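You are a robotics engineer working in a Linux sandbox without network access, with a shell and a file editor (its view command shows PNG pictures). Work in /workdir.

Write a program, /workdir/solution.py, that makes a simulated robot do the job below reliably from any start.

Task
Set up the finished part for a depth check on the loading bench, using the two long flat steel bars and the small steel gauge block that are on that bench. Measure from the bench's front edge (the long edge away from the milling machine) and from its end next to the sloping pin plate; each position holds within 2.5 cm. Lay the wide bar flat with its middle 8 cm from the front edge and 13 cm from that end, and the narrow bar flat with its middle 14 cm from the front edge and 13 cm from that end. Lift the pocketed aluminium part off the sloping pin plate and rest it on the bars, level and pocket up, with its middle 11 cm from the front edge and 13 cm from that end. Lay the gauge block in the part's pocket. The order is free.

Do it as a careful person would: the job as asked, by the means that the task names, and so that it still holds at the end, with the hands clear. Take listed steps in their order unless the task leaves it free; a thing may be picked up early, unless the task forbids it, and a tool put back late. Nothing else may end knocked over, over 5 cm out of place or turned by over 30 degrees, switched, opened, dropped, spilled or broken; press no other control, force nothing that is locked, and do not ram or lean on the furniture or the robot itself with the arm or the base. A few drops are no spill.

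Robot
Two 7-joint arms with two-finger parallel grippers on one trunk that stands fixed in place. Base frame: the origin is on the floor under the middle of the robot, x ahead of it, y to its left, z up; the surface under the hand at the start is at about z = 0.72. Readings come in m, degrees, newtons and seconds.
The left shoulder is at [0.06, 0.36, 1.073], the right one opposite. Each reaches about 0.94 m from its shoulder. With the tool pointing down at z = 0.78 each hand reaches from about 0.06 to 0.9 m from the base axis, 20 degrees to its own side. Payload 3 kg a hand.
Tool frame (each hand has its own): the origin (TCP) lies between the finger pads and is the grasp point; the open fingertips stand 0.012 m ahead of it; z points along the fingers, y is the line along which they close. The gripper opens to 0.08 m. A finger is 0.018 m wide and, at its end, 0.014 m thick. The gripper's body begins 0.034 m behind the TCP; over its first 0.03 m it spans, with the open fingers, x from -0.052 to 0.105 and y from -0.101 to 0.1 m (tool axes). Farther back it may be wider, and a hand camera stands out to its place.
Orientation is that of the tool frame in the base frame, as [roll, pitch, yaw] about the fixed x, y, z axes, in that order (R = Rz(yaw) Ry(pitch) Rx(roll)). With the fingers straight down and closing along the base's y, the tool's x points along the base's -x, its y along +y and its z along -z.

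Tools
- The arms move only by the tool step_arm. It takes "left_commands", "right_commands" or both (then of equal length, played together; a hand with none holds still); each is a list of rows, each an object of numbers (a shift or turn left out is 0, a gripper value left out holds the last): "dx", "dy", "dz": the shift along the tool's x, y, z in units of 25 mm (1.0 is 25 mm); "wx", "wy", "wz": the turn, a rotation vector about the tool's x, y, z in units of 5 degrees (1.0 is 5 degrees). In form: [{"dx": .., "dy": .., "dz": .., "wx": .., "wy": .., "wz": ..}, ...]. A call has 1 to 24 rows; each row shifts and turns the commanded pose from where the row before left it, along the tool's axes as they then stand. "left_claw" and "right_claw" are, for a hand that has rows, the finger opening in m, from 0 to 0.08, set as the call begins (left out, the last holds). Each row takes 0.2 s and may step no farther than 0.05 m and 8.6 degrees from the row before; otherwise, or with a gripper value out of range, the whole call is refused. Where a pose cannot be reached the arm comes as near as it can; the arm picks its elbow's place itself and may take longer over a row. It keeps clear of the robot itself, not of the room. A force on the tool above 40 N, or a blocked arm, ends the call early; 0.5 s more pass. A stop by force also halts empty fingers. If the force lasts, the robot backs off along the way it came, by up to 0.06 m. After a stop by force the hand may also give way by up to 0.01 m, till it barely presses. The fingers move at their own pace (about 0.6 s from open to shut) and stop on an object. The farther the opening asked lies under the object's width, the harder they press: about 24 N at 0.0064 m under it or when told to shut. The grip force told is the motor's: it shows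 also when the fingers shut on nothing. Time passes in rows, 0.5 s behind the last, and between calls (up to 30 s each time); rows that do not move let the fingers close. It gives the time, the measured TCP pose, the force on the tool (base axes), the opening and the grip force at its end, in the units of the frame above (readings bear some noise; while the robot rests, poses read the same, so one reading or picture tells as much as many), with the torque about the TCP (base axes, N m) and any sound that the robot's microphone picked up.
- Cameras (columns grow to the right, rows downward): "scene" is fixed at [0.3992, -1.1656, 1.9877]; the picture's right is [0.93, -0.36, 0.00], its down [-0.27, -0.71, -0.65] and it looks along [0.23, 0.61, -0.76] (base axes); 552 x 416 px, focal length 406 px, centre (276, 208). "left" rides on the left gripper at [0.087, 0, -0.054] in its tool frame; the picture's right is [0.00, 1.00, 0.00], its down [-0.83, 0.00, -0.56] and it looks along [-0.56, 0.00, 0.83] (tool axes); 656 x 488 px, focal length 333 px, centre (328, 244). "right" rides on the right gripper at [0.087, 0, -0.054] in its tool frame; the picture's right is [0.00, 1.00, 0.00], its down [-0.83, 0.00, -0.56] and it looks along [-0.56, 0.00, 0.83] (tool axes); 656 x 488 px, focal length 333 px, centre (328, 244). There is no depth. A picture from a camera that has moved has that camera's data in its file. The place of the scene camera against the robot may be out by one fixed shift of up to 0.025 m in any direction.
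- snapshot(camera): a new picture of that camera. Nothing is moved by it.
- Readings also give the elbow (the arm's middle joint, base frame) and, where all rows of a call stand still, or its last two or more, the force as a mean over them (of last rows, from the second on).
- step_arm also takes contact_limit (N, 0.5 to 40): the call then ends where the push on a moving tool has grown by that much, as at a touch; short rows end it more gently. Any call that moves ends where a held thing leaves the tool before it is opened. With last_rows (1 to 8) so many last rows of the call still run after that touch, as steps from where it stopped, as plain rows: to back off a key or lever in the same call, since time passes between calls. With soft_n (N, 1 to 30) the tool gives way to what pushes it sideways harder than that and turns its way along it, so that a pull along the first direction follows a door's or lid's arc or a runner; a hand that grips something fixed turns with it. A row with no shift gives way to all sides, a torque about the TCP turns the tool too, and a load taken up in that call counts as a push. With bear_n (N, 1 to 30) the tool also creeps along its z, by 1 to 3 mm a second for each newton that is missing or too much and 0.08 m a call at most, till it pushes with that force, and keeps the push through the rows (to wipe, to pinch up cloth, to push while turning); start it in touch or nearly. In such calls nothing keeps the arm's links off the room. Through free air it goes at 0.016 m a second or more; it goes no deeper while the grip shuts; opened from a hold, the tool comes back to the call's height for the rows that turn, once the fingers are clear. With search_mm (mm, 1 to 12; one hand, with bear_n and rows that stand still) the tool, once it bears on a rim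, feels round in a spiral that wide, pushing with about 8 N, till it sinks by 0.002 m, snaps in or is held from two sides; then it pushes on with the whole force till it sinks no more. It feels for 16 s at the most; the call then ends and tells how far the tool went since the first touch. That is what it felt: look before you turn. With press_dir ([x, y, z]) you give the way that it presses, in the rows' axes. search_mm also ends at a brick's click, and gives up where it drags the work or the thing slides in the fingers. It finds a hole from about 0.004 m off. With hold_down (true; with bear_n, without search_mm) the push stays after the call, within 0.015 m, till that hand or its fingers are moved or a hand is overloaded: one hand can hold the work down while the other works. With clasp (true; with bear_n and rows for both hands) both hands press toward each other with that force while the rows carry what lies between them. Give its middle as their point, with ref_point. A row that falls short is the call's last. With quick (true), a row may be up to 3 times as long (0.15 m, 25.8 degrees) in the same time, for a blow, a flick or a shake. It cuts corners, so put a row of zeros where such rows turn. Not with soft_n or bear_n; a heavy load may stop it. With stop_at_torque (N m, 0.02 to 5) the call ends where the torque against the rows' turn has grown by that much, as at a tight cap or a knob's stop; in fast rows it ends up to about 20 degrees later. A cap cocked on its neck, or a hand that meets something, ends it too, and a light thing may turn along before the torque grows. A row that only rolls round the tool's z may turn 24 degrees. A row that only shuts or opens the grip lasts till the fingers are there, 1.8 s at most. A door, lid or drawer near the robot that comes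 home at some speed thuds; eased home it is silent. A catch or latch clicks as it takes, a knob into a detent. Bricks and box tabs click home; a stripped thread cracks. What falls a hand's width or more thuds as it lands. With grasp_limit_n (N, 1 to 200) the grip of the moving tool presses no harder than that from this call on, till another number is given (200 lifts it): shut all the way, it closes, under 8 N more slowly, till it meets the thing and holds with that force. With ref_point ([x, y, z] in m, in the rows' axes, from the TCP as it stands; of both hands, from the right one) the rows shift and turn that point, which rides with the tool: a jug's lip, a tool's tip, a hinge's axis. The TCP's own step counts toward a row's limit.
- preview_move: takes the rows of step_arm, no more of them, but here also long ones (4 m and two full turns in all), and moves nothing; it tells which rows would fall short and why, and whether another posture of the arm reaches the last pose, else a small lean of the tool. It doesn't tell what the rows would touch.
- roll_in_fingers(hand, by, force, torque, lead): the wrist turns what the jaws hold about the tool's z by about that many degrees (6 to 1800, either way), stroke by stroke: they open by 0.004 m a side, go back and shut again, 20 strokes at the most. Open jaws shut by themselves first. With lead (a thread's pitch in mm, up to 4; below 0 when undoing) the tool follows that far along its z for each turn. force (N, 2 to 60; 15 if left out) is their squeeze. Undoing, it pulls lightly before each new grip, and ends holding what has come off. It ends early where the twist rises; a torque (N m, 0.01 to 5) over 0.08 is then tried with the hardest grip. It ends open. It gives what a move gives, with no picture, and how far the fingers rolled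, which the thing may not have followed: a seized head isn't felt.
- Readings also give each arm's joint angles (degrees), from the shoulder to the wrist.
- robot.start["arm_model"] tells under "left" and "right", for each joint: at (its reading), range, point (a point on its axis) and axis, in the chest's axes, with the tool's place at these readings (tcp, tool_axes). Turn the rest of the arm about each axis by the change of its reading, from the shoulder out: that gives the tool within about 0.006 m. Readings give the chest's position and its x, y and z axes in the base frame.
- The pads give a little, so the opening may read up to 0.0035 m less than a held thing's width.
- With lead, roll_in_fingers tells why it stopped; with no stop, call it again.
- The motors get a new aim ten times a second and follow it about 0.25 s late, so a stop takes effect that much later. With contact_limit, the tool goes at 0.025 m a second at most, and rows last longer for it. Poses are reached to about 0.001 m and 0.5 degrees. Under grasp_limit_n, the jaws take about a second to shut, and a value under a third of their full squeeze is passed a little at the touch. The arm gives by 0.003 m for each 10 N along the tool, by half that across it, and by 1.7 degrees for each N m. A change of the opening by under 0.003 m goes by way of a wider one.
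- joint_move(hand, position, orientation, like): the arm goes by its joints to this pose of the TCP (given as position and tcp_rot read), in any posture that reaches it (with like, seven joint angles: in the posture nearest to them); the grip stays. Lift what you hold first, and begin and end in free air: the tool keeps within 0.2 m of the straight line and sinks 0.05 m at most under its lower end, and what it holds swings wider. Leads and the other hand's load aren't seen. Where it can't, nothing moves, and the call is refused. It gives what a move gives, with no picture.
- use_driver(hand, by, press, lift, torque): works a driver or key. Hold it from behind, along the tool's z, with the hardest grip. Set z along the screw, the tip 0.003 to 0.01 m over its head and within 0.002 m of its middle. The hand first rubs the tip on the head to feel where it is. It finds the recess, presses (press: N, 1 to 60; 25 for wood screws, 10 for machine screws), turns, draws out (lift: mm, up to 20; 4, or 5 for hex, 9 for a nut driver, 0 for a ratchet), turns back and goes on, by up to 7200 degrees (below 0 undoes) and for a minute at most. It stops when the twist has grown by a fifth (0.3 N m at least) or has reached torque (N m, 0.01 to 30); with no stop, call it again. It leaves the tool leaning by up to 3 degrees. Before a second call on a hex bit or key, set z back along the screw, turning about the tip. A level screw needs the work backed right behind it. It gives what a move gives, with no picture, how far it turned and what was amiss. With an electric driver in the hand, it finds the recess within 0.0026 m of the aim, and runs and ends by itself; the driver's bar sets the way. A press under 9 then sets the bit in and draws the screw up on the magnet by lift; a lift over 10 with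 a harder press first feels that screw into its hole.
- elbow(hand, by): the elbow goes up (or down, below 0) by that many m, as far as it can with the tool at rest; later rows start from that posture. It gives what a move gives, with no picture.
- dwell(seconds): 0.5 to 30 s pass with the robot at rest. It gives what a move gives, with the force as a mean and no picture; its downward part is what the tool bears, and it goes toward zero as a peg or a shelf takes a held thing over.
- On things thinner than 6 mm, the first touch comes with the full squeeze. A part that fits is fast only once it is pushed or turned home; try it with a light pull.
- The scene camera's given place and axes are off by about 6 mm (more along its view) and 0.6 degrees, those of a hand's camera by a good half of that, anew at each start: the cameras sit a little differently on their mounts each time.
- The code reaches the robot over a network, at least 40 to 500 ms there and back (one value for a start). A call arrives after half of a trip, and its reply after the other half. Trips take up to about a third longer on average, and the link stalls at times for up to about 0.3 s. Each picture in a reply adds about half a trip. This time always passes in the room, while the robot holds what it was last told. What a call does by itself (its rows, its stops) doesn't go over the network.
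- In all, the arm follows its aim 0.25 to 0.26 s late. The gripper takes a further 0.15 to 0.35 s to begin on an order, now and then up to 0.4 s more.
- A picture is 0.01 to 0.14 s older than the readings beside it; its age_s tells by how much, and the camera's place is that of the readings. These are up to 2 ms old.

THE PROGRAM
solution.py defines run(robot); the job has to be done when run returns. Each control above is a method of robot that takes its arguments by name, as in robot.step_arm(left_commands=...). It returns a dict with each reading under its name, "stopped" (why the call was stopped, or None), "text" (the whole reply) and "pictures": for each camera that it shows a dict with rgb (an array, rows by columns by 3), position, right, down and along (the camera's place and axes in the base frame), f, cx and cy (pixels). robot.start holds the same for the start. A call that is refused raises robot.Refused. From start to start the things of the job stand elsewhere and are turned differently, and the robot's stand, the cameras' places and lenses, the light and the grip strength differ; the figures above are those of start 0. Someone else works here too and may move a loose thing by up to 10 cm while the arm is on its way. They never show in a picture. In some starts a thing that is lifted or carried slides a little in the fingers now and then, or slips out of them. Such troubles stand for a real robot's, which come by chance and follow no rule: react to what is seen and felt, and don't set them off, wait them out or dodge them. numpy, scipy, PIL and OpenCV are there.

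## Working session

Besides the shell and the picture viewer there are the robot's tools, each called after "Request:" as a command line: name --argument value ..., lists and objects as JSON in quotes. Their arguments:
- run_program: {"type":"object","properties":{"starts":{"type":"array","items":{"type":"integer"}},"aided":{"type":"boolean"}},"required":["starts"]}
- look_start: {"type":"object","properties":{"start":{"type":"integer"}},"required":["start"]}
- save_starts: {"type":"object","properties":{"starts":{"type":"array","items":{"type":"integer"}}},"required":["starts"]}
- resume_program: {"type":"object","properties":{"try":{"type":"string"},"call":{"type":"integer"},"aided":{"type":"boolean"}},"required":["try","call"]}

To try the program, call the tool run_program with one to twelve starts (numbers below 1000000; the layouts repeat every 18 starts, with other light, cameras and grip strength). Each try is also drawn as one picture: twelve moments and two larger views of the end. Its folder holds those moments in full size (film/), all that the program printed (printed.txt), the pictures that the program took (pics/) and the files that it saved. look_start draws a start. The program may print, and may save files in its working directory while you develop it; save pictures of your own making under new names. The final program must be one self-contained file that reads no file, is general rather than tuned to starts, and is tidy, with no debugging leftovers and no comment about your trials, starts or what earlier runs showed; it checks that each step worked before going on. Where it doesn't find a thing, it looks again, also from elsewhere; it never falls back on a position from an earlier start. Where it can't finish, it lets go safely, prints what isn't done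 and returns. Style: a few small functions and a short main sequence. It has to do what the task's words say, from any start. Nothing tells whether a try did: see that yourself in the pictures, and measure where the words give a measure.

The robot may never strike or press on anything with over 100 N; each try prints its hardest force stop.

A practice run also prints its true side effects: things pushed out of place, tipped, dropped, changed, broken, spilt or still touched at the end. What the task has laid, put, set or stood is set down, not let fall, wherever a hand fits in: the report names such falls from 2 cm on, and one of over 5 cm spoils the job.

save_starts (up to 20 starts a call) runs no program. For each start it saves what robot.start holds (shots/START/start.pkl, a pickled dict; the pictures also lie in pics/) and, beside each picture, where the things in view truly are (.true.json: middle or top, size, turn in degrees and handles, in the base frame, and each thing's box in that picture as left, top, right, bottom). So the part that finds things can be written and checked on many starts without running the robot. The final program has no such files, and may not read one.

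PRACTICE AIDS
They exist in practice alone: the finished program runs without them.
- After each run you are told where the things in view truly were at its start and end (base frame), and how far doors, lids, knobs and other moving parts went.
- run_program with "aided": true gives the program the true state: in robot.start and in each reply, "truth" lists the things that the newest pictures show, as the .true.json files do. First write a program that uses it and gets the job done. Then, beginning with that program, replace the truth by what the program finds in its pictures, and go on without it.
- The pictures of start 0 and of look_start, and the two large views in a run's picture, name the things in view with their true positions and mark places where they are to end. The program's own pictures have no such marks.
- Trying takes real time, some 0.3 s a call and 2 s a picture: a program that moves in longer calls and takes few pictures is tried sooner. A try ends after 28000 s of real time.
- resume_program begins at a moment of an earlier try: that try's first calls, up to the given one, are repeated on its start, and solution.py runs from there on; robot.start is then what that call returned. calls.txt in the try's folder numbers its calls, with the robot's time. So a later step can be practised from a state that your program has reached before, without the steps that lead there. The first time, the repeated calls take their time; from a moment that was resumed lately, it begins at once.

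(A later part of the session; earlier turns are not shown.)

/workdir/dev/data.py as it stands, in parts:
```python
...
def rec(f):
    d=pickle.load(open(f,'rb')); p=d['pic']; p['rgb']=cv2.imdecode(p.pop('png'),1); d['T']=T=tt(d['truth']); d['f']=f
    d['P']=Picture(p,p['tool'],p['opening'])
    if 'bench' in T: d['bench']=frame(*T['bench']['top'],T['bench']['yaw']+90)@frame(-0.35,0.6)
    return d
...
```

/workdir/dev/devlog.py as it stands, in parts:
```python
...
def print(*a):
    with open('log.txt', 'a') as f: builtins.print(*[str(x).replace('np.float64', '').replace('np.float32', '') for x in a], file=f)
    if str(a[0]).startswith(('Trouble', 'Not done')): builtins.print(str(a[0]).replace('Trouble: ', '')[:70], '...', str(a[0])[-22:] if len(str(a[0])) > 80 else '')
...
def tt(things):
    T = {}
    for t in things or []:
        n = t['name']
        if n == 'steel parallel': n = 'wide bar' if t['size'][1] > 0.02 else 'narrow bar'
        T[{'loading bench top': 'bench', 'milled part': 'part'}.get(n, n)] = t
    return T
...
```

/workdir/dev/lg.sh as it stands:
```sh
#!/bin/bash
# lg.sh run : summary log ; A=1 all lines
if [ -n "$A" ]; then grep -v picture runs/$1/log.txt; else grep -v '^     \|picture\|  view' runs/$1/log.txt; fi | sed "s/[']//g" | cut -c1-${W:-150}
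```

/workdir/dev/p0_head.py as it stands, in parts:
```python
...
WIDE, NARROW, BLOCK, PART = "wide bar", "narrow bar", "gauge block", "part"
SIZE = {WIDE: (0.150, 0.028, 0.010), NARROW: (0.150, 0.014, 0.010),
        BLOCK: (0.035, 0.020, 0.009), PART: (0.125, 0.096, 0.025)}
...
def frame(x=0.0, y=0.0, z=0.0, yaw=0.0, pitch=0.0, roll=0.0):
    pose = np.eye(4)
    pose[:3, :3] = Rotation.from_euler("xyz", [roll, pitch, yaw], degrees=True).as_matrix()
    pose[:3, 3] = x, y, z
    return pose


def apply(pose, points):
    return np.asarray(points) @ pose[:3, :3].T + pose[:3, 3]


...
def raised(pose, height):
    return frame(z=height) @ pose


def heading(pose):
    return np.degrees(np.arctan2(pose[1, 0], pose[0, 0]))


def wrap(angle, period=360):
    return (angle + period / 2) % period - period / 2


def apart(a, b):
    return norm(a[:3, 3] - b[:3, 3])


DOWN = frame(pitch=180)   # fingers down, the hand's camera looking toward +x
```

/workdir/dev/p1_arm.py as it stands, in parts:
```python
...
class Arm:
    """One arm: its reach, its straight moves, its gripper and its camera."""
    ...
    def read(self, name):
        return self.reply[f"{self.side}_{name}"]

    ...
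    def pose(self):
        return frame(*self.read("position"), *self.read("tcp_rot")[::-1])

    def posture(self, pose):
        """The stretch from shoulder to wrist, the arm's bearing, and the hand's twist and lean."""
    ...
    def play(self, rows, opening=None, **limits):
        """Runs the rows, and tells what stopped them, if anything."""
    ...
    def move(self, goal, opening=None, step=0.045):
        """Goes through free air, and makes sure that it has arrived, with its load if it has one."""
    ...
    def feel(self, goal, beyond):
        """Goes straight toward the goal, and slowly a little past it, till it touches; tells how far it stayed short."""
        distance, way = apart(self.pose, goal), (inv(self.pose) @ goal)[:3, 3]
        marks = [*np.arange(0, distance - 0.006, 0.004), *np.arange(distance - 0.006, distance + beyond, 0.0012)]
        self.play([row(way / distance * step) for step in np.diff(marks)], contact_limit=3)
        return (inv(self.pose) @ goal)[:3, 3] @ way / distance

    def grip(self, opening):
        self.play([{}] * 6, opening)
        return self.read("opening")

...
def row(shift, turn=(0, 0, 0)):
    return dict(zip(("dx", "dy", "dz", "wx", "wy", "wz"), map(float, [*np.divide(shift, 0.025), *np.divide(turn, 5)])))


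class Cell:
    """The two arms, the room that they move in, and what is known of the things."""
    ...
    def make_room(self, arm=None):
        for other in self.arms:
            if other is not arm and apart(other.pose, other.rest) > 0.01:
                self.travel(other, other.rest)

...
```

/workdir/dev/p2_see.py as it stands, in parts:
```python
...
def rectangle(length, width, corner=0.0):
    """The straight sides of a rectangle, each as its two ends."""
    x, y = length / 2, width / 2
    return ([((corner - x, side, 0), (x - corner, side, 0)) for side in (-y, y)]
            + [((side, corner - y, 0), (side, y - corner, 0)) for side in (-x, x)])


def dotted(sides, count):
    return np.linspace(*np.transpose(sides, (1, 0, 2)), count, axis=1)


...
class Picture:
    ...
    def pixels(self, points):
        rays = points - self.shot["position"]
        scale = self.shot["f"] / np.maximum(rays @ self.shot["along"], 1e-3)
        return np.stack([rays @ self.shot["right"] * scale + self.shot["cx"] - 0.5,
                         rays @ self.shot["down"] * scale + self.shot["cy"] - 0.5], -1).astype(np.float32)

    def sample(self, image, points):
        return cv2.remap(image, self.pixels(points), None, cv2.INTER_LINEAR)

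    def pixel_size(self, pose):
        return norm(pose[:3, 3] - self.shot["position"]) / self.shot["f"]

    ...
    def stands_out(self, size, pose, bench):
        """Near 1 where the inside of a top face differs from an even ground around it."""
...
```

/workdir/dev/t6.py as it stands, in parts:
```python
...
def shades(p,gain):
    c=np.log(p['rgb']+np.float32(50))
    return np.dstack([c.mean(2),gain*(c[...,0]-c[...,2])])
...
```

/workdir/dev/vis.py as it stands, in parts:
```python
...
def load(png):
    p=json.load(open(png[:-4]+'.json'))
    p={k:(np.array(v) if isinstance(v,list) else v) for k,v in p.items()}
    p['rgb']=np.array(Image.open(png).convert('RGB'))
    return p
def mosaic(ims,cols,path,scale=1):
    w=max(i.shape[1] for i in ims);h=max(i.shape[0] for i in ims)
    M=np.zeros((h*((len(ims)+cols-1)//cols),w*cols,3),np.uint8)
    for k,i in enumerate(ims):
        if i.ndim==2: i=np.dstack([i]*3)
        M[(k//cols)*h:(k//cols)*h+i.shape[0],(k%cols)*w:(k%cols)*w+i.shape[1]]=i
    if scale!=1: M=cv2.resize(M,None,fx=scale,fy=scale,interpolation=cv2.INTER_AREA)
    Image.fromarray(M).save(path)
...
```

```bash
cd /workdir && A=1 W=190 dev/lg.sh 009_start40 | grep -n 'TRANSFER\|Trouble' | head -20;  W=170 dev/lg.sh 009_start40 | sed -n 1,62p
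```

```text
38:TRANSFER wide bar [ 0.08 -0.13  0.01]
63:TRANSFER narrow bar [ 0.14 -0.13  0.01]
88:TRANSFER part [ 0.11  -0.13   0.035]
106:Trouble: the right arm stopped: stopped in row 8 (right hand): the held thing left the tool; the commanded pose is now the measured one
123:TRANSFER part [ 0.11  -0.13   0.035]
133:Trouble: the part has moved
147:TRANSFER part [ 0.11  -0.13   0.035]
176:TRANSFER gauge block [ 0.11  -0.129  0.034]
189:Trouble: the right arm stopped: stopped in row 3 (right hand): the held thing left the tool; the commanded pose is now the measured one
209:TRANSFER gauge block [ 0.11  -0.129  0.034]
219:Trouble: something is in the fingers way at the gauge block
226:TRANSFER gauge block [ 0.11  -0.129  0.034]
236:Trouble: something is in the fingers way at the gauge block
243:TRANSFER gauge block [ 0.11  -0.129  0.034]
253:Trouble: something is in the fingers way at the gauge block
260:TRANSFER gauge block [ 0.11  -0.129  0.034]
272:Trouble: the fingers missed the gauge block
279:TRANSFER gauge block [ 0.11  -0.129  0.034]
289:Trouble: something is in the fingers way at the gauge block
296:TRANSFER gauge block [ 0.11  -0.129  0.034]
   bench 0.77
  bench 0.37 e0 -1 y0.3
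  survey part [((0.42), (0.42), e-1 -1 1 y1 t13/14), ((0.41), (0.41), e-1 -1 3 y1 t14/14), ((0.39), (0.39), e-0 -0 1 y1 t14/14)]
  inspect part [((0.55), (0.55), e-2 -0 3 y0 t14/14), ((0.53), (0.55), e-2 -0 3 y0 t14/14), ((0.46), (0.49), e-1 -0 2 y2 t14/14)]
  survey wide bar [((0.43), (0.52), e-1 -2 -1 y0 t0/0), ((0.42), (0.51), e-1 -2 -3 y1 t0/0), ((0.3), (0.44), e415 158 19 y1 t0/0)]
  inspect wide bar [((0.42), (0.48), e-1 -0 3 y0 t0/0), ((0.42), (0.48), e-1 -1 3 y0 t0/0), ((0.42), (0.48), e-1 -1 3 y0 t0/0)]
  survey narrow bar [((0.39), (0.37), e-1 -1 6 y0 t0/0), ((0.38), (0.37), e-1 -1 5 y0 t0/0), ((0.22), (0.36), e304 -183 -11 y-2 t0/0)]
  inspect narrow bar [((0.49), (0.51), e-1 -1 3 y0 t0/0), ((0.49), (0.5), e-1 -1 3 y0 t0/0), ((0.49), (0.5), e-1 -1 3 y0 t0/0)]
  survey gauge block [((0.29), (0.29), e2 -5 -13 y3 t0/0), ((0.27), (0.29), e28 109 -64 y-8 t0/0), ((0.18), (0.23), e103 204 54 y-4 t0/0)]
  inspect gauge block []
  inspect gauge block [((0.39), (0.43), e-0 -2 3 y1 t0/0), ((0.38), (0.43), e-0 -1 4 y1 t0/0), ((0.35), (0.4), e-3 9 24 y1 t0/0)]
TRANSFER wide bar [ 0.08 -0.13  0.01]
  inspect wide bar [((0.47), (0.52), e-0 -1 3 y0 t0/0), ((0.46), (0.52), e-0 -1 3 y0 t0/0), ((0.46), (0.52), e-0 -1 3 y0 t0/0)]
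  grasp 20.8 right 0.028 [0.    0.    0.002] [0. 0. 0.] [0.497, 40.904, 0.609, 13.556]
  near 0.48 e-0 -1 3 y0 t0/0
  short -0.0024
  short 0.0014
  inspect wide bar [((0.43), (0.49), e-1 -0 4 y1 t0/0), ((0.43), (0.49), e-1 -0 4 y1 t0/0), ((0.42), (0.49), e-1 -0 4 y1 t0/0)]
TRANSFER narrow bar [ 0.14 -0.13  0.01]
  inspect narrow bar [((0.47), (0.5), e-1 -1 3 y0 t0/0), ((0.46), (0.49), e-1 -1 2 y0 t0/0), ((0.46), (0.5), e-1 -1 3 y0 t0/0)]
  grasp 18.3 right 0.014 [0.    0.    0.002] [0. 0. 0.] [0.602, 31.585, 0.66, 15.998]
  near 0.48 e-1 -1 3 y0 t0/0
  short -0.0023
  short 0.0014
  inspect narrow bar [((0.38), (0.44), e0 -3 -3 y0 t0/0), ((0.37), (0.43), e1 -3 -3 y1 t0/0), ((0.36), (0.44), e0 -3 -3 y0 t0/0)]
TRANSFER part [ 0.11  -0.13   0.035]
  inspect part [((0.6), (0.6), e-2 -0 2 y0 t14/14), ((0.58), (0.6), e-2 -0 2 y0 t14/14), ((0.58), (0.6), e-2 -0 2 y0 t14/14)]
  grasp 39.1 right 0.0235 [ 0.    -0.036  0.002] [  0. -14.   0.] [0.679, -18.597, 0.661, 16.233]
  near 0.44 e-2 -0 2 y0 t14/14
  short -0.0024
Trouble: the right arm stopped: stopped in row 8 (right hand): the held thing left the tool; the commanded pose is now the measured one
  inspect part [((0.56), (0.57), e-2 -0 2 y0 t16/16), ((0.55), (0.55), e-2 -0 2 y0 t16/16)]
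  inspect wide bar [((0.44), (0.5), e-1 -0 4 y1 t0/0), ((0.44), (0.5), e-1 -0 4 y1 t0/0), ((0.43), (0.49), e-1 -1 4 y1 t0/0)]
  inspect narrow bar [((0.41), (0.47), e0 -3 -2 y1 t0/0), ((0.41), (0.47), e0 -3 -1 y1 t0/0), ((0.39), (0.46), e-1 -1 4 y0 t0/0)]
  inspect gauge block [((0.33), (0.32), e-1 -1 5 y1 t0/0), ((0.32), (0.32), e-1 -1 5 y1 t0/0), ((0.29), (0.29), e-3 -1 13 y3 t0/0)]
TRANSFER part [ 0.11  -0.13   0.035]
  inspect part [((0.35), (0.39), e242 -51 82 y-81 t24/16)]
  grasp 34.3 right 0.0235 [ 0.    -0.036  0.002] [  2. -24.   0.] [0.607, 94.469, 0.599, 13.28]
  near 0.1 e282 -51 92 y-81 t24/16
Trouble: the part has moved
  inspect part []
  survey part [((0.51), (0.51), e-1 -2 2 y-0 t18/16), ((0.27), (0.27), e-2 -22 1 y3 t14/16), ((0.26), (0.26), e-2 -22 0 y3 t14/16)]
  inspect part [((0.55), (0.55), e-0 -1 3 y0 t17/16), ((0.53), (0.55), e-0 -1 3 y0 t17/16), ((0.51), (0.55), e-0 -1 2 y0 t17/16)]
TRANSFER part [ 0.11  -0.13   0.035]
  inspect part [((0.56), (0.56), e0 -0 3 y0 t17/16), ((0.56), (0.56), e0 -0 3 y0 t17/16), ((0.55), (0.56), e0 -0 3 y0 t17/16)]
  grasp 45.8 right 0.0235 [0.    0.036 0.002] [ -8. -15.   0.] [0.538, -31.051, 0.599, 13.28]
  near 0.45 e0 -0 3 y0 t17/16
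  short -0.0019
  short 0.0019
  inspect part [((0.55), (0.55), e-0 -1 4 y-0 t0/0), ((0.55), (0.55), e-1 -1 4 y-0 t0/0), ((0.53), (0.55), e-0 -1 4 y-0 t0/0)]
TRANSFER gauge block [ 0.11  -0.129  0.034]
  inspect gauge block [((0.34), (0.33), e-1 -1 5 y1 t0/0), ((0.34), (0.33), e-1 -1 4 y1 t0/0), ((0.33), (0.33), e-1 -1 5 y1 t0/0)]
  grasp 19.8 right 0.035 [0.    0.    0.003] [ 0. -0.  0.] [0.564, -34.999, 0.63, -74.611]
  near 0.55 e-1 -1 5 y1 t0/0
  short -0.0042
Trouble: the right arm stopped: stopped in row 3 (right hand): the held thing left the tool; the commanded pose is now the measured one
  inspect part [((0.54), (0.54), e-0 -1 3 y-0 t0/0), ((0.54), (0.54), e-0 -1 3 y-0 t0/0), ((0.54), (0.54), e-0 -1 3 y-0 t0/0)]
  inspect gauge block []
  survey gauge block [((0.23), (0.27), e2 -4 -8 y10 t0/90), ((0.21), (0.25), e95 197 56 y-4 t0/90), ((0.19), (0.29), e-60 297 31 y81 t0/90)]
  inspect gauge block []
  inspect gauge block [((0.11), (0.36), e132 220 2 y-3 t0/90), ((0.11), (0.36), e133 220 1 y-3 t0/90)]
TRANSFER gauge block [ 0.11  -0.129  0.034]
```

```bash
cd /workdir && cat > dev/t3.py <<'E'
exec(open('/workdir/dev/data.py').read())
D=pickle.load(open('/workdir/dev/cand0.pkl','rb'))+pickle.load(open('/workdir/dev/cand1.pkl','rb'))
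rows=[];crops=[]
for f,tag,dist,tp,B,cands in D:
    d=rec(f);P=d['P']
    got=[]
    for level,s,p in cands:
        so=P.stands_out(SIZE[BLOCK],p,B)
        ins=P.sample(P.shades,apply(p,np.vstack([dotted(rectangle(k*0.035,k*0.02),12) for k in (0.3,0.6,0.85)]))).reshape(-1,2)
        true=tp is not None and norm((p-tp)[:2,3])<0.012+0.4*abs((p-tp)[2,3]) and abs(wrap(heading(p)-heading(tp),180))<12
        got.append((s*(0.2+so)*(1-3*level),s,so,np.median(ins[:,1])-np.median(P.shades[...,1]),ins[:,0].std(),p[2,3]-0.729,true,p))
    got.sort(key=lambda g:-g[0]); kept=[]
    for g in got:
        if all(apart(g[-1],k[-1])>0.025 for k in kept): kept.append(g)
    for g in kept[:4]:
        u=P.pixels(g[-1][:3,3]); r=int(0.045/P.pixel_size(g[-1]))
        crop=cv2.getRectSubPix(P.shot['rgb'],(2*r,2*r),tuple(map(float,u)))
        rows.append((f,tag,d['T'].get(BLOCK,{}).get('tilt',-1),*g[:-1],cv2.resize(crop,(100,100))))
pickle.dump(rows,open('/workdir/dev/rows.pkl','wb'))
E
cat > dev/t4.py <<'E'
import pickle,numpy as np,cv2,sys
sys.path.insert(0,'/workdir/dev')
from vis import mosaic
R=pickle.load(open('/workdir/dev/rows.pkl','rb'))
def lab(r):
    im=r[-1].copy(); cv2.putText(im,'%.2f %.2f %.2f'%r[3:6],(0,10),0,0.38,(255,255,0),1); cv2.putText(im,'h%.2f z%.0f'%(r[6],r[8]*1000),(0,96),0,0.38,(255,255,0),1); return im
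ims=[]
for close in (True,False):
    S=[r for r in R if r[1].startswith('survey')!=close]
    T=sorted([r for r in S if r[9]],key=lambda r:r[3]); F=sorted([r for r in S if not r[9]],key=lambda r:-r[3])
    print(close,len(T),len(F),np.percentile([r[3] for r in T],[0,5,25,50,100]).round(2),np.percentile([r[6] for r in T],[0,5,50,95,100]).round(2))
    ims+=[lab(r) for r in T[:24]]+[lab(r) for r in F[:36]]
mosaic(ims,12,'/workdir/v/a.png')
E
OMP_NUM_THREADS=1 python3 dev/t3.py; python3 dev/t4.py
```

```text
True 107 560 [0.15 0.19 0.28 0.35 0.63] [-0.11 -0.03  0.06  0.16  0.2 ]
False 19 93 [0.19 0.2  0.27 0.32 0.52] [-0.16 -0.13  0.07  0.12  0.14]
```

View /workdir/v/a.png

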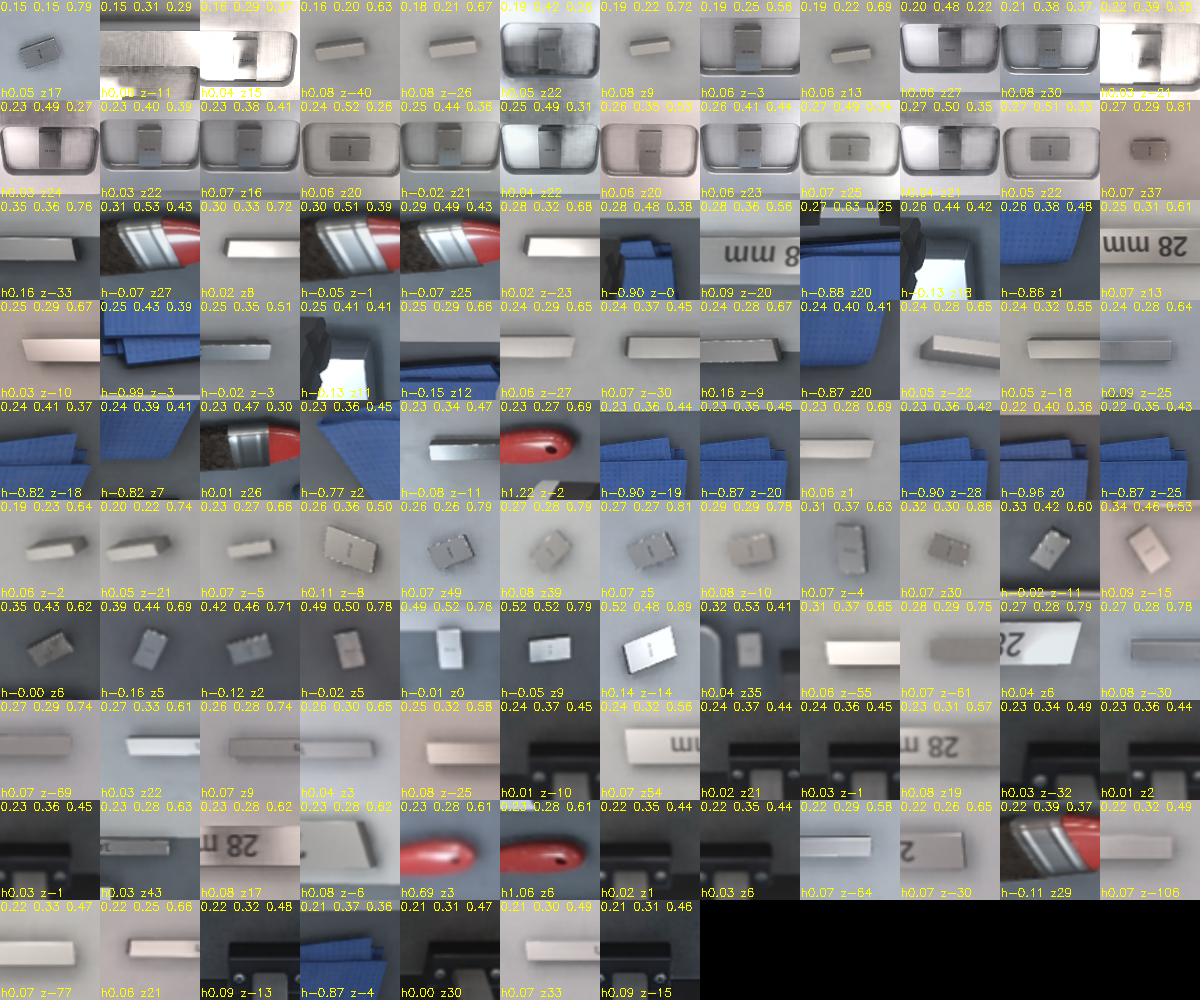

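```bash
cd /workdir && A=1 W=200 dev/lg.sh 009_start48 | awk '/TRANSFER narrow/{n++} n>=1' | sed -n 1,75p | sed 's/\[[-0-9, ]*\]  *$//' 
```

```text
TRANSFER narrow bar [ 0.14 -0.13  0.01]
  view right 15 0 [ 0.045 -0.506  0.01 ]
      137.2 r [0.5607, -0.3303, 0.9022] F [-0.4, 0.8, -0.4] o 0.0802 0.0 
  inspect narrow bar [((0.42), (0.47), e-4 -1 -2 y-0 t0/0), ((0.42), (0.47), e-4 -1 -3 y-0 t0/0), ((0.41), (0.47), e-4 -1 -2 y-0 t0/0)]
  grasp 18.1 right 0.014 [ 0.    -0.     0.002] [ 0. -0.  0.] [0.424, 41.004, 0.64, 9.927]
      144.0 r [0.5489, -0.3276, 0.8504] F [-0.4, -0.2, 0.0] o 0.0298 0.1 
      145.5 r [0.5497, -0.3277, 0.7774] F [0.2, -0.3, 1.1] o 0.0298 0.1 
  near 0.47 e-4 -1 0 y-0 t0/0
      150.4 r [0.5505, -0.3286, 0.7322] F [0.9, 0.2, 0.8] o 0.0298 0.1 [-130, -44, 141, 130, 63, 29, -130] ose now lies on the rows line, as far along as the tool got 
  short 0.0002
      151.5 r [0.5499, -0.3297, 0.7336] F [-0.3, -0.6, 0.6] o 0.0298 0.1 
      154.2 r [0.5498, -0.3296, 0.7336] F [-0.2, 0.5, 0.5] o 0.0136 30.7 
      155.6 r [0.5497, -0.3299, 0.7774] F [0.1, 0.0, 0.0] o 0.0 23.5 
Trouble: the right hand lost its load
      156.6 r [0.5497, -0.3302, 0.7772] F [0.4, -0.2, 0.2] o 0.0 23.5 [-124, -38, 134, 133, 57, 31, -126] ng left the tool; the commanded pose is now the measured one 
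      159.0 r [0.5497, -0.3302, 0.7772] F [-0.4, 0.2, -0.1] o 0.0082 0.3 
      160.8 r [0.5499, -0.3299, 0.8371] F [-0.1, 0.3, -0.4] o 0.0082 0.0 
  view right 39 0 [-0.145  0.194  0.224]
      164.0 r [0.5492, -0.3297, 1.1298] F [-0.1, -1.0, 0.5] o 0.0793 0.1 
      169.7 r [0.3065, 0.3704, 1.129] F [0.0, -0.1, -0.3] o 0.0793 0.1 
      170.7 r [0.3056, 0.3732, 1.1294] F [0.4, -0.3, -1.0] o 0.0793 0.1 
      171.8 r [0.3037, 0.3738, 1.1061] F [-0.6, -0.9, 0.7] o 0.0793 0.0 
  inspect part [((0.57), (0.57), e-3 -0 -3 y0 t14/14), ((0.55), (0.57), e-3 -0 -2 y-0 t14/14), ((0.52), (0.53), e-4 -0 -2 y-0 t14/14)]
  view right 15 0 [ 0.077 -0.13   0.01 ]
      176.1 r [0.3037, 0.3732, 1.1298] F [0.0, 0.6, 0.7] o 0.0793 0.0 
      179.9 r [0.5929, 0.0473, 1.1282] F [-0.7, 0.2, -0.4] o 0.0793 0.0 
      182.4 r [0.5934, 0.0474, 0.9037] F [1.0, -0.3, 0.6] o 0.0793 0.2 
  inspect wide bar [((0.35), (0.44), e-4 -2 -1 y-0 t0/0), ((0.35), (0.44), e-4 -2 -1 y-0 t0/0), ((0.31), (0.4), e-5 0 3 y0 t0/0)]
  view right 15 0 [ 0.046 -0.507  0.01 ]
      187.8 r [0.5618, -0.3296, 0.9011] F [-0.4, 0.4, 0.4] o 0.0793 0.0 
  inspect narrow bar [((0.39), (0.4), e-4 -1 -1 y0 t0/0), ((0.39), (0.4), e-4 -1 -1 y0 t0/0), ((0.38), (0.41), e-5 -3 4 y0 t0/0)]
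  view right 31 0 [ 0.283 -0.14   0.01 ]
      193.5 r [0.7513, 0.0367, 0.8973] F [-0.9, 0.5, 0.2] o 0.0793 0.1 
  inspect gauge block [((0.18), (0.4), e79 265 -6 y26 t0/0), ((0.17), (0.4), e79 265 -7 y26 t0/0)]
TRANSFER narrow bar [ 0.14 -0.13  0.01]
  view right 15 0 [ 0.031 -0.506  0.01 ]
      198.6 r [0.5451, -0.3287, 0.9013] F [-0.8, 0.4, 0.2] o 0.0793 0.0 
  inspect narrow bar [((0.44), (0.45), e-4 -0 -2 y0 t0/0), ((0.43), (0.46), e-5 -3 5 y0 t0/0), ((0.43), (0.46), e-5 -3 5 y0 t0/0)]
  grasp 52.6 right 0.014 [0.02  0.    0.002] [ 0. -0.  0.] [0.413, 37.971, 0.651, 8.634]
      205.4 r [0.5366, -0.309, 0.8498] F [0.5, 0.4, -0.1] o 0.0304 0.0 
      206.9 r [0.5339, -0.3102, 0.7757] F [0.2, -0.3, 1.4] o 0.0304 0.0 
  near 0.5 e-4 -0 0 y0 t0/0
      211.9 r [0.5378, -0.3058, 0.7324] F [-0.2, -0.2, 0.0] o 0.0304 0.1 [-103, -67, 118, 129, 88, 54, -135] ose now lies on the rows line, as far along as the tool got 
  short 0.0002
      213.0 r [0.538, -0.3058, 0.7334] F [-0.7, -0.4, 0.4] o 0.0304 0.0 
      215.4 r [0.5379, -0.3058, 0.7334] F [0.0, -0.4, 0.9] o 0.0134 30.8 
      216.8 r [0.5356, -0.3091, 0.777] F [0.3, 0.3, -2.3] o 0.0134 31.0 
      218.8 r [0.6243, -0.3085, 0.7769] F [-0.1, 0.2, -0.2] o 0.0142 0.1 
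      220.0 r [0.6235, -0.3074, 0.7771] F [0.1, -0.3, 0.3] o 0.0 21.5 [-111, -67, 114, 116, 78, 60, -128] ng left the tool; the commanded pose is now the measured one 
Trouble: the right arm stopped: stopped in row 2 (right hand): the held thing left the tool; the commanded pose is now the measured one
      222.1 r [0.6236, -0.3073, 0.777] F [-0.4, 0.2, 0.3] o 0.0 21.6 
      224.5 r [0.6235, -0.3073, 0.777] F [0.3, -0.2, -0.9] o 0.0081 0.0 
      226.4 r [0.6236, -0.3074, 0.8367] F [0.4, -0.6, -0.8] o 0.0081 0.1 
  view right 39 0 [-0.145  0.195  0.224]
      229.6 r [0.6245, -0.3071, 1.1305] F [-0.1, 0.1, 1.2] o 0.0801 0.0 
      235.4 r [0.3069, 0.3617, 1.1299] F [-0.5, -0.2, 0.6] o 0.0801 0.0 
      236.8 r [0.3014, 0.3722, 1.1293] F [-0.2, -0.2, 0.6] o 0.0801 0.0 
      238.0 r [0.3018, 0.3748, 1.1069] F [0.8, 0.4, 0.6] o 0.0801 0.1 
  inspect part [((0.52), (0.52), e-3 -0 -2 y-0 t14/14), ((0.5), (0.52), e-3 -0 -2 y0 t14/14), ((0.44), (0.46), e-4 -1 -2 y1 t13/14)]
  view right 15 0 [ 0.077 -0.13   0.01 ]
      242.4 r [0.3026, 0.3746, 1.1299] F [1.1, 0.6, -0.5] o 0.0801 0.0 
      246.2 r [0.5959, 0.0464, 1.1293] F [-0.1, 0.1, -1.0] o 0.0801 0.1 
      248.7 r [0.5934, 0.0442, 0.9012] F [0.2, 1.0, -0.2] o 0.0801 0.1 
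  inspect wide bar [((0.33), (0.42), e-4 -2 -1 y-0 t0/0), ((0.33), (0.42), e-4 -2 -1 y-0 t0/0), ((0.32), (0.42), e-4 -2 -1 y0 t0/0)]
  view right 15 0 [ 0.119 -0.504  0.01 ]
      254.1 r [0.6325, -0.3241, 0.9038] F [0.3, -0.3, 0.1] o 0.0801 0.1 
  inspect narrow bar [((0.35), (0.41), e4 11 -40 y-0 t0/90), ((0.34), (0.39), e-4 -1 1 y-0 t0/90), ((0.33), (0.39), e-4 -1 1 y-0 t0/90)]
  view right 31 0 [ 0.283 -0.141  0.01 ]
      259.5 r [0.753, 0.0342, 0.8975] F [-0.8, -0.3, -0.5] o 0.0801 0.1 
  inspect gauge block [((0.18), (0.39), e78 265 -5 y26 t0/0), ((0.18), (0.39), e77 265 -3 y25 t0/0), ((0.16), (0.38), e74 264 2 y25 t0/0)]
TRANSFER narrow bar [ 0.14 -0.13  0.01]
  view right 15 0 [ 0.092 -0.488  0.01 ]
      264.3 r [0.6088, -0.3115, 0.9003] F [-0.5, 0.0, -0.8] o 0.0801 0.1 
  inspect narrow bar [((0.34), (0.44), e3 8 -32 y-1 t0/90), ((0.31), (0.43), e-1 -10 -26 y-1 t0/90), ((0.29), (0.39), e2 2 -33 y-0 t0/90)]
  grasp 20.4 right 0.014 [ 0.    -0.     0.002] [ 0. -0.  0.] [0.468, 31.523, 0.64, 9.927]
```

```bash
cd /workdir && A=1 W=200 dev/lg.sh 009_start48 | awk '/TRANSFER narrow/{n++} n>=3' | sed -n 5,50p | sed 's/\[[-0-9, ]*\]  *$//'; grep -n '27[0-9]\.\|28[0-9]\.' runs/009_start48/calls.txt | head -30; head -3 runs/009_start48/calls.txt
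```

```text
  grasp 20.4 right 0.014 [ 0.    -0.     0.002] [ 0. -0.  0.] [0.468, 31.523, 0.64, 9.927]
      271.1 r [0.5943, -0.3154, 0.8494] F [0.0, 0.2, -0.1] o 0.0298 0.1 
      272.5 r [0.5942, -0.3167, 0.7765] F [0.2, -0.1, -0.6] o 0.0298 0.1 
  near 0.29 e3 8 -2 y-1 t0/90
      277.4 r [0.5959, -0.3148, 0.7323] F [-0.2, 0.1, 0.6] o 0.0298 0.2 [-104, -84, 110, 119, 94, 69, -124] ose now lies on the rows line, as far along as the tool got 
  short 0.0003
      278.5 r [0.5961, -0.3145, 0.7334] F [0.4, 0.4, -0.3] o 0.0298 0.2 
      281.1 r [0.5956, -0.3145, 0.7333] F [1.0, -0.4, 0.5] o 0.0099 31.3 
      283.9 r [0.5956, -0.3145, 0.7333] F [-0.7, 0.2, 0.1] o 0.0255 0.1 
      286.4 r [0.5932, -0.3139, 0.7424] F [-0.3, 0.3, 0.1] o 0.0255 0.0 
      288.2 r [0.5881, -0.3135, 0.7435] F [-0.8, -0.6, 0.1] o 0.0255 0.0 
      290.0 r [0.5826, -0.3124, 0.7477] F [-0.9, 0.1, -0.8] o 0.0255 0.1 
      292.3 r [0.5742, -0.3117, 0.7467] F [-0.1, -0.7, -0.6] o 0.0255 0.1 
Trouble: the narrow bar stood on its edge
      294.7 r [0.5742, -0.3117, 0.7467] F [0.1, 0.4, -0.1] o 0.0338 0.0 
      296.5 r [0.5733, -0.312, 0.8067] F [0.3, -0.3, -0.1] o 0.0338 0.1 
  view right 15 0 [ 0.091 -0.492  0.01 ]
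      298.6 r [0.5738, -0.3123, 0.8502] F [-0.4, -0.2, 0.0] o 0.0801 0.1 
      303.0 r [0.605, -0.3146, 0.901] F [0.1, -0.6, 0.0] o 0.0801 0.1 
  inspect narrow bar [((0.34), (0.44), e2 6 -25 y0 t0/90), ((0.32), (0.45), e4 8 -31 y0 t0/90), ((0.3), (0.41), e6 13 -36 y0 t0/90)]
TRANSFER narrow bar [ 0.14 -0.13  0.01]
  view right 15 0 [ 0.089 -0.495  0.01 ]
      306.1 r [0.6037, -0.3169, 0.9021] F [-0.2, 0.2, 0.3] o 0.0801 0.0 
  inspect narrow bar [((0.32), (0.42), e-2 -7 -20 y0 t0/90), ((0.3), (0.36), e-5 -0 1 y1 t0/90), ((0.29), (0.37), e-4 -0 1 y0 t0/90)]
  grasp 17.8 right 0.014 [0.    0.    0.002] [ 0. -0.  0.] [0.462, 32.92, 0.64, 9.927]
      313.1 r [0.5902, -0.3309, 0.8502] F [-0.1, -0.9, -0.3] o 0.0297 0.0 
      314.6 r [0.5895, -0.3304, 0.7761] F [-0.5, -0.4, -0.2] o 0.0297 0.0 
  near 0.33 e-2 -7 -2 y0 t0/90
      319.6 r [0.5897, -0.3309, 0.7322] F [-0.2, 0.0, 0.6] o 0.0297 0.1 [-106, -82, 111, 120, 94, 68, -126] ose now lies on the rows line, as far along as the tool got 
  short 0.0002
      320.6 r [0.59, -0.331, 0.7335] F [0.3, -0.4, 0.1] o 0.0297 0.0 
      323.0 r [0.5898, -0.3309, 0.7334] F [0.4, -0.3, 0.2] o 0.0096 30.5 
      325.5 r [0.5898, -0.3309, 0.7334] F [0.3, 0.0, 0.4] o 0.0259 0.0 
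      327.9 r [0.588, -0.3302, 0.7437] F [0.1, 0.2, -0.7] o 0.0259 0.1 
      329.7 r [0.582, -0.3299, 0.7429] F [0.8, 0.6, 0.0] o 0.0259 0.0 
      331.6 r [0.5762, -0.329, 0.7461] F [-0.4, 0.6, -1.1] o 0.0259 0.3 
      333.8 r [0.5682, -0.3279, 0.7481] F [-0.5, -0.8, 1.0] o 0.0259 0.0 
Trouble: the narrow bar stood on its edge
      336.1 r [0.5683, -0.3281, 0.7486] F [-0.4, 0.4, 0.1] o 0.0337 0.1 
      337.9 r [0.568, -0.3281, 0.8086] F [-0.1, 0.4, -0.4] o 0.0337 0.0 
  view right 15 0 [ 0.085 -0.508  0.01 ]
      340.0 r [0.5682, -0.3277, 0.8505] F [0.0, -1.0, 0.2] o 0.0799 0.0 
      344.5 r [0.6005, -0.331, 0.9009] F [0.1, -1.0, -0.1] o 0.0799 0.1 
  inspect narrow bar [((0.33), (0.45), e1 -10 -34 y-0 t0/90), ((0.3), (0.4), e-2 -7 -21 y-0 t0/90), ((0.29), (0.36), e-4 -1 1 y-0 t0/90)]
TRANSFER narrow bar [ 0.14 -0.13  0.01]
  view right 15 0 [ 0.081 -0.51   0.01 ]
139:139 271.1 s step_arm
140:140 272.5 s step_arm
141:141 272.8 s snapshot
142:142 277.4 s step_arm
143:143 278.5 s step_arm
144:144 281.1 s step_arm
145:145 283.9 s step_arm
146:146 286.4 s step_arm
147:147 288.2 s step_arm
1 3.7 s step_arm
2 4.7 s step_arm
3 5.1 s snapshot
```

```bash
cd /workdir && cat > dev/exp.sh <<'E'
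#!/bin/bash
cd /workdir/dev; cat p0_head.py devlog.py p2_see.py p1_arm.py p3_job.py $1 > ../solution.py
E
chmod +x dev/exp.sh; cat > dev/e1.py <<'E'

def truth(robot, name):
    T = tt(robot.snapshot(camera='right').get('truth'))
    t = T.get(name)
    builtins.print('   truth', t and (t['centre'], t['yaw'], t['tilt']))
    return t
def run(robot):
    builtins.print(robot.start.keys(), robot.start.get('pictures', {}).keys())
    st = dict(robot.start)
    shots = robot.snapshot(camera='right')['pictures']; shots.update(robot.snapshot(camera='left')['pictures'])
    arm = Arm.__new__(Arm); arm.robot, arm.side, arm.reply, arm.holding = robot, 'right', robot.start, False
    arm.mid_twist = 45; arm.shoulder = np.array([0.06, -0.36, 1.073])
    truth(robot, NARROW)
    start = arm.pose
    for h in (0.012, 0.0095):
        arm.grip(0.03)
        arm.move(raised(start, h - 0.001) @ frame(y=0.004))
        builtins.print(h, arm.read('position'))
        for k in range(4):
            arm.play([row((0, 0.001, 0))] * 5)
            builtins.print(arm.read('position'), arm.read('contact_force'))
            t = truth(robot, NARROW)
        if t['tilt'] < 10: return
        start = start.copy(); c = np.array(t['centre']); start[:3, 3] += start[:3, 1] * ((c - start[:3, 3]) @ start[:3, 1])
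E
dev/exp.sh e1.py
```

```text
(no output)
```

Request:
resume_program --try "009_start48" --call 144 --aided true

```text
start 48: the program ran to its end; ended at 300 s after 23 calls; force stops 3, the hardest at 44 N; side effects: none; picture: runs/010_start48/film.png
truly, at the start (base frame, m): steel parallel middle [0.641, -0.252, 0.725], turned -90.0 degrees; loading bench top top [0.86, -0.42, 0.72], turned -90.0 degrees; steel parallel middle [0.553, -0.328, 0.725], turned -90.0 degrees; milled part middle [0.366, 0.373, 0.946], turned -90.0 degrees; gauge block middle [0.71, -0.23, 0.724], turned -20.0 degrees
truly, at the end (base frame, m): steel parallel middle [0.587, 0.047, 0.725], turned -90.0 degrees; loading bench top top [0.86, -0.42, 0.72], turned -90.0 degrees; steel parallel middle [0.528, -0.328, 0.725], turned -91.0 degrees; milled part middle [0.366, 0.373, 0.946], turned -90.0 degrees; gauge block middle [0.71, -0.23, 0.724], turned -20.0 degrees
truly, parts that move: digital scale tare button slides from 0 (shut) to 2 (open) mm: -0 at the start, -0 to -0 on the way, -0 at the end; gauge slider slides from 0 (shut) to 90 (open) mm: 1.5 at the start, 1.5 to 1.5 on the way, 1.5 at the end; first stand drawer slides from 0 (shut) to 340 (open) mm: 0 at the start, 0 to 0 on the way, 0 at the end
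dict_keys(['stopped', 'text', 'time_s', 'left_position', 'left_tcp_rot', 'left_contact_force', 'left_mean force', 'left_ft_torque', 'left_opening', 'left_grasp_force', 'left_joint angles', 'left_elbow', 'right_position', 'right_tcp_rot', 'right_contact_force', 'right_mean force', 'right_ft_torque', 'right_opening', 'right_grasp_force', 'right_joint angles', 'right_elbow', "right joints allow a turn about the tool's z of", 'chest position', 'chest axes', 'stops so far', 'truth', 'pictures', 'arm_model']) dict_keys([])
   truth ([0.528, -0.328, 0.725], -91.0, 180)
0.012 [0.6115, 0.1729, 0.988]
[0.609, 0.1689, 0.9866] [0.6, 1.2, -0.5]
   truth ([0.528, -0.328, 0.725], -91.0, 180)
[0.606, 0.1651, 0.9867] [0.3, -0.4, 0.3]
   truth ([0.528, -0.328, 0.725], -91.0, 180)
[0.6028, 0.1605, 0.984] [0.0, 0.5, 0.0]
   truth ([0.528, -0.328, 0.725], -91.0, 180)
[0.6002, 0.1569, 0.9821] [-0.1, -0.7, 0.2]
   truth ([0.528, -0.328, 0.725], -91.0, 180)
0.0095 [0.3181, -0.216, 0.8589]
[0.3156, -0.22, 0.8583] [0.0, 0.0, 0.7]
   truth ([0.528, -0.328, 0.725], -91.0, 180)
[0.3156, -0.2222, 0.8566] [-0.9, -0.1, -0.4]
   truth ([0.528, -0.328, 0.725], -91.0, 180)
[0.315, -0.2238, 0.855] [-0.8, -0.2, 0.3]
   truth ([0.528, -0.328, 0.725], -91.0, 180)
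[0.3142, -0.2267, 0.8521] [-0.4, 0.2, 0.2]
   truth ([0.528, -0.328, 0.725], -91.0, 180)
```

```bash
cd /workdir && cat runs/010_start48/log.txt | cut -c1-230 | head -20; tail -30 runs/010_start48/calls.txt | head -12; ls runs/010_start48
```

```text
      273.7 r [0.6144, 0.1729, 0.9791] F [-1.2, -4.0, 1.3] o 0.0295 0.0 [-95, -60, 114, 78, 66, 66, -129]  ['stops so far: 3, the hardest at 44 N']
      274.7 r [0.6115, 0.1729, 0.988] F [-0.4, -1.2, -0.1] o 0.0299 0.1 [-94, -59, 113, 78, 65, 67, -128]  ['stops so far: 3, the hardest at 44 N']
      276.5 r [0.609, 0.1689, 0.9866] F [0.6, 1.2, -0.5] o 0.0299 0.1 [-94, -58, 113, 79, 65, 66, -129]  ['stops so far: 3, the hardest at 44 N']
      278.9 r [0.606, 0.1651, 0.9867] F [0.3, -0.4, 0.3] o 0.0299 0.0 [-93, -58, 112, 81, 65, 66, -129]  ['stops so far: 3, the hardest at 44 N']
      281.2 r [0.6028, 0.1605, 0.984] F [0.0, 0.5, 0.0] o 0.0299 0.0 [-92, -57, 112, 83, 65, 66, -130]  ['stops so far: 3, the hardest at 44 N']
      283.6 r [0.6002, 0.1569, 0.9821] F [-0.1, -0.7, 0.2] o 0.0299 0.1 [-91, -57, 112, 84, 65, 65, -131]  ['stops so far: 3, the hardest at 44 N']
      286.2 r [0.6001, 0.1568, 0.9821] F [0.0, 0.7, -0.3] o 0.0299 0.0 [-91, -57, 112, 84, 65, 65, -131]  ['stops so far: 3, the hardest at 44 N']
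      290.4 r [0.3181, -0.216, 0.8589] F [0.0, -0.2, -0.2] o 0.0299 0.0 [-27, -38, 76, 173, 91, 40, -178]  ['stops so far: 3, the hardest at 44 N']
      292.2 r [0.3156, -0.22, 0.8583] F [0.0, 0.0, 0.7] o 0.0299 0.0 [-27, -38, 75, 174, 91, 40, -178]  ['stops so far: 3, the hardest at 44 N']
      294.7 r [0.3156, -0.2222, 0.8566] F [-0.9, -0.1, -0.4] o 0.0299 0.2 [-26, -35, 74, 174, 90, 37, -179]  ['stops so far: 3, the hardest at 44 N']
      297.0 r [0.315, -0.2238, 0.855] F [-0.8, -0.2, 0.3] o 0.0299 0.1 [-26, -34, 73, 174, 90, 36, -180]  ['stops so far: 3, the hardest at 44 N']
      299.5 r [0.3142, -0.2267, 0.8521] F [-0.4, 0.2, 0.2] o 0.0299 0.0 [-26, -32, 73, 174, 91, 34, -181]  ['stops so far: 3, the hardest at 44 N']
138 259.1 s preview_move
139 263.3 s step_arm
140 264.6 s step_arm
141 265.0 s snapshot
142 266.5 s step_arm
143 267.5 s step_arm
144 269.8 s step_arm
145 270.1 s snapshot
146 270.6 s snapshot
147 271.1 s snapshot
148 273.7 s step_arm
149 274.7 s step_arm
calls.txt
film
film.png
log.txt
pics
printed.txt
solution.py
```

View /workdir/runs/010_start48/film.png

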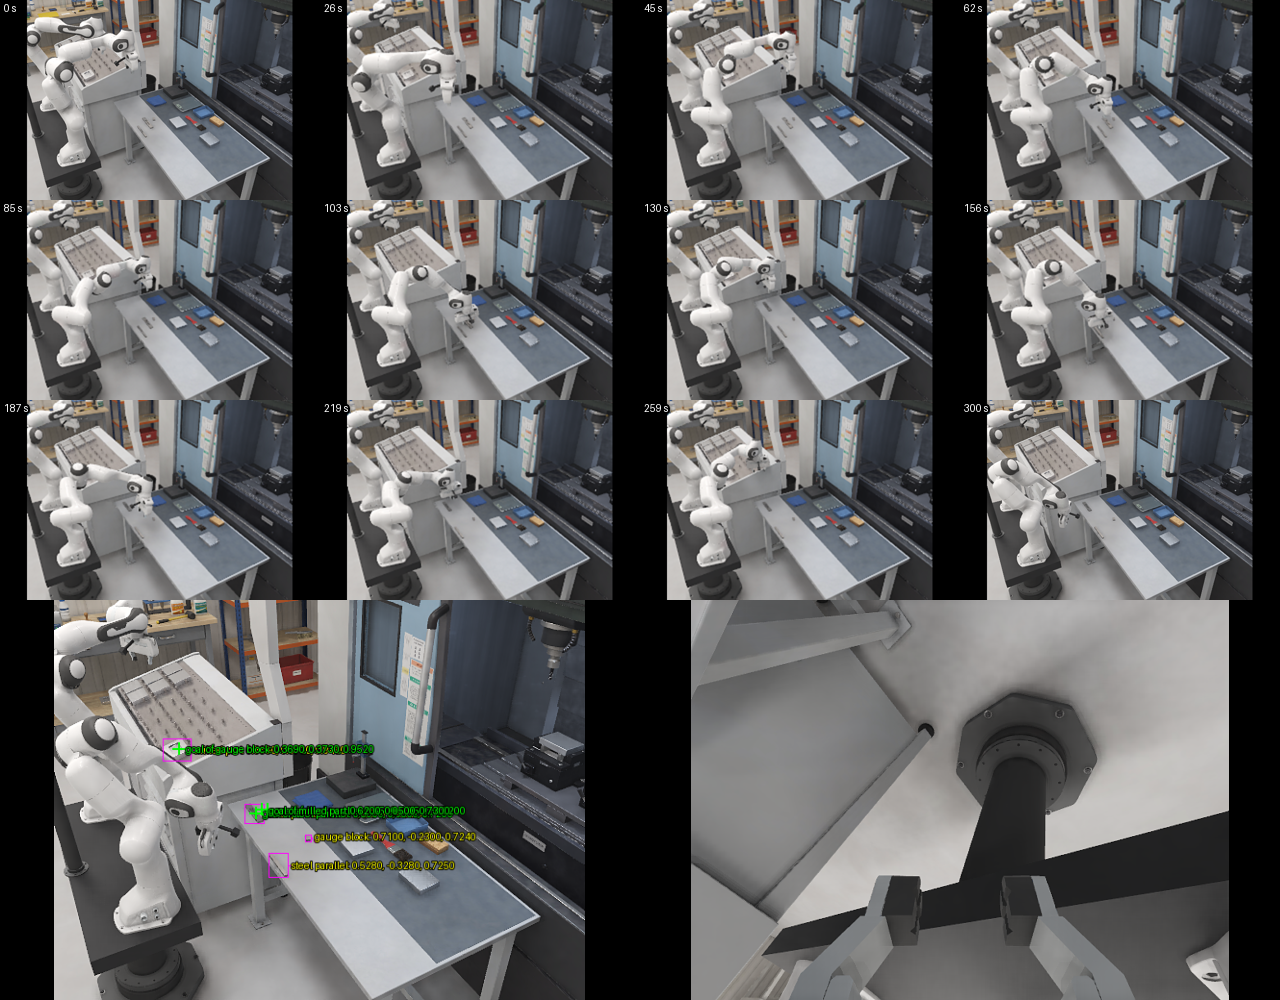

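```bash
cd /workdir && cat > dev/e1.py <<'E'

def truth(robot, name):
    T = tt(robot.snapshot(camera='right').get('truth'))
    if name not in T: T = tt(robot.snapshot(camera='scene').get('truth'))
    return T.get(name)
def over(arm, t, name, extra=0):
    yaw = t['yaw'] + (90 if name == BLOCK else 0)
    c = [frame(*t['centre'][:2], 0.732, yaw + k) @ DOWN for k in (0, 180)]
    return min(c, key=lambda p: abs(arm.posture(p)[2]))
def on_edge(robot, cell, arm, name, spot, rng):
    for k in range(12):
        t = truth(robot, name)
        if 60 < t['tilt'] < 120: return t, k
        p = over(arm, t, name)
        arm.move(raised(p, 0.06), 0.04); arm.move(raised(p, 0.002))
        arm.grip(0)
        arm.move(raised(p, 0.07))
        q = raised(spot, 0.075) @ frame(roll=rng.uniform(48, 58))
        arm.move(q); arm.move(raised(q, -0.008)); arm.grip(0.05)
        arm.move(raised(spot, 0.12))
    return None, 12
def settle(robot, arm, name, t):
    p = over(arm, t, name)
    arm.move(raised(p, 0.06), 0.03); arm.feel(p, 0.005); arm.move(raised(arm.pose, 0.001)); 
    return arm.grip(0)
def push(arm, h, speed, far=0.016):
    start = arm.pose
    arm.grip(0.03)
    arm.move(raised(start, h - 0.001) @ frame(y=0.006))
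    z = arm.pose[2, 3] - start[2, 3] + 0.001
    arm.play([row((0, speed, 0))] * int((0.004 + far) / speed))
    return z, arm.pose[2, 3] - start[2, 3] + 0.001
def drag(arm, force, edge):
    start = arm.pose
    arm.grip(0.03)
    arm.move(raised(start, 0.018))
    arm.grip(0)
    arm.move(raised(start, 0.016) @ frame(y=edge))
    arm.play([row((0, 0, 0.001))] * 8, contact_limit=2)
    z = arm.pose[2, 3] - start[2, 3] + 0.001
    arm.play([row((0, 0.001, 0))] * 12, bear_n=force)
    return z, arm.pose[2, 3] - start[2, 3] + 0.001
def run(robot):
    cell = Cell(robot); arm = cell.arms[0]; rng = np.random.default_rng(1); name = NARROW
    cell.make_room(arm)
    t = truth(robot, name); spot = over(arm, t, name)
    b = tt(robot.start['truth'])['bench']; B = frame(*b['top'], b['yaw'] + 90) @ frame(-0.35, 0.6)
    spot = B @ frame(0.11, -0.3, 0.012, 90) @ DOWN
    spot = min((spot, spot @ frame(yaw=180)), key=lambda p: abs(arm.posture(p)[2]))
    arm.move(raised(over(arm, t, name), 0.15))
    for method, args in [(push, (0.012, 0.001)), (push, (0.010, 0.001)), (push, (0.011, 0.02)), (push, (0.011, 0.04, 0.04)), (drag, (2, 0.012)), (drag, (4, 0.016))]:
        t, k = on_edge(robot, cell, arm, name, spot, rng)
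        if t is None: builtins.print('no edge'); return
        o = settle(robot, arm, name, t)
        t0 = truth(robot, name)
        z = method(arm, *args)
        arm.move(raised(arm.pose, 0.08), 0.05)
        t1 = truth(robot, name)
        builtins.print(method.__name__, args, 'drops', k, 'o', o, np.round(z, 4), t0['tilt'], t1['tilt'], np.round(np.subtract(t1['centre'], t0['centre']), 3))
E
dev/exp.sh e1.py
```

```text
(no output)
```

Request:
run_program --starts '[48]' --aided true

```text
start 48: the program ran to its end; ended at 162 s after 85 calls; force stops 0; side effects: none; picture: runs/011_start48/film.png
truly, at the start (base frame, m): steel parallel middle [0.641, -0.252, 0.725], turned -90.0 degrees; loading bench top top [0.86, -0.42, 0.72], turned -90.0 degrees; steel parallel middle [0.553, -0.328, 0.725], turned -90.0 degrees; milled part middle [0.366, 0.373, 0.946], turned -90.0 degrees; gauge block middle [0.71, -0.23, 0.724], turned -20.0 degrees
truly, at the end (base frame, m): steel parallel middle [0.638, -0.255, 0.725], turned -88.0 degrees; loading bench top top [0.86, -0.42, 0.72], turned -90.0 degrees; steel parallel middle [0.61, -0.112, 0.725], turned -10.0 degrees; milled part middle [0.366, 0.373, 0.946], turned -90.0 degrees; gauge block middle [0.71, -0.23, 0.724], turned -20.0 degrees; wiping cloth middle [0.855, -0.003, 0.73], turned -87.0 degrees; aluminium blank middle [0.85, -0.383, 0.732], turned -92.0 degrees; digital scale tare button middle [0.984, -0.243, 0.739], slid to -0.0 (shut 0.0, open 0.002)
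truly, parts that move: digital scale tare button slides from 0 (shut) to 2 (open) mm: -0 at the start, -0 to -0 on the way, -0 at the end
push (0.012, 0.001) drops 1 o 0.0096 [0.0111 0.012 ] 90 90 [-0.016 -0.009  0.   ]
push (0.01, 0.001) drops 0 o 0.0099 [0.01   0.0098] 90 90 [-0.013 -0.014  0.   ]
push (0.011, 0.02) drops 0 o 0.0096 [0.0115 0.0116] 90 90 [-0.008 -0.016  0.   ]
push (0.011, 0.04, 0.04) drops 0 o 0.0097 [0.0122 0.0109] 90 90 [0.006 0.035 0.   ]
drag (2, 0.012) drops 0 o 0.0099 [0.0139 0.0139] 90 90 [0.002 0.009 0.   ]
drag (4, 0.016) drops 0 o 0.0096 [0.014  0.0079] 90 0 [ 0.001  0.006 -0.002]
```

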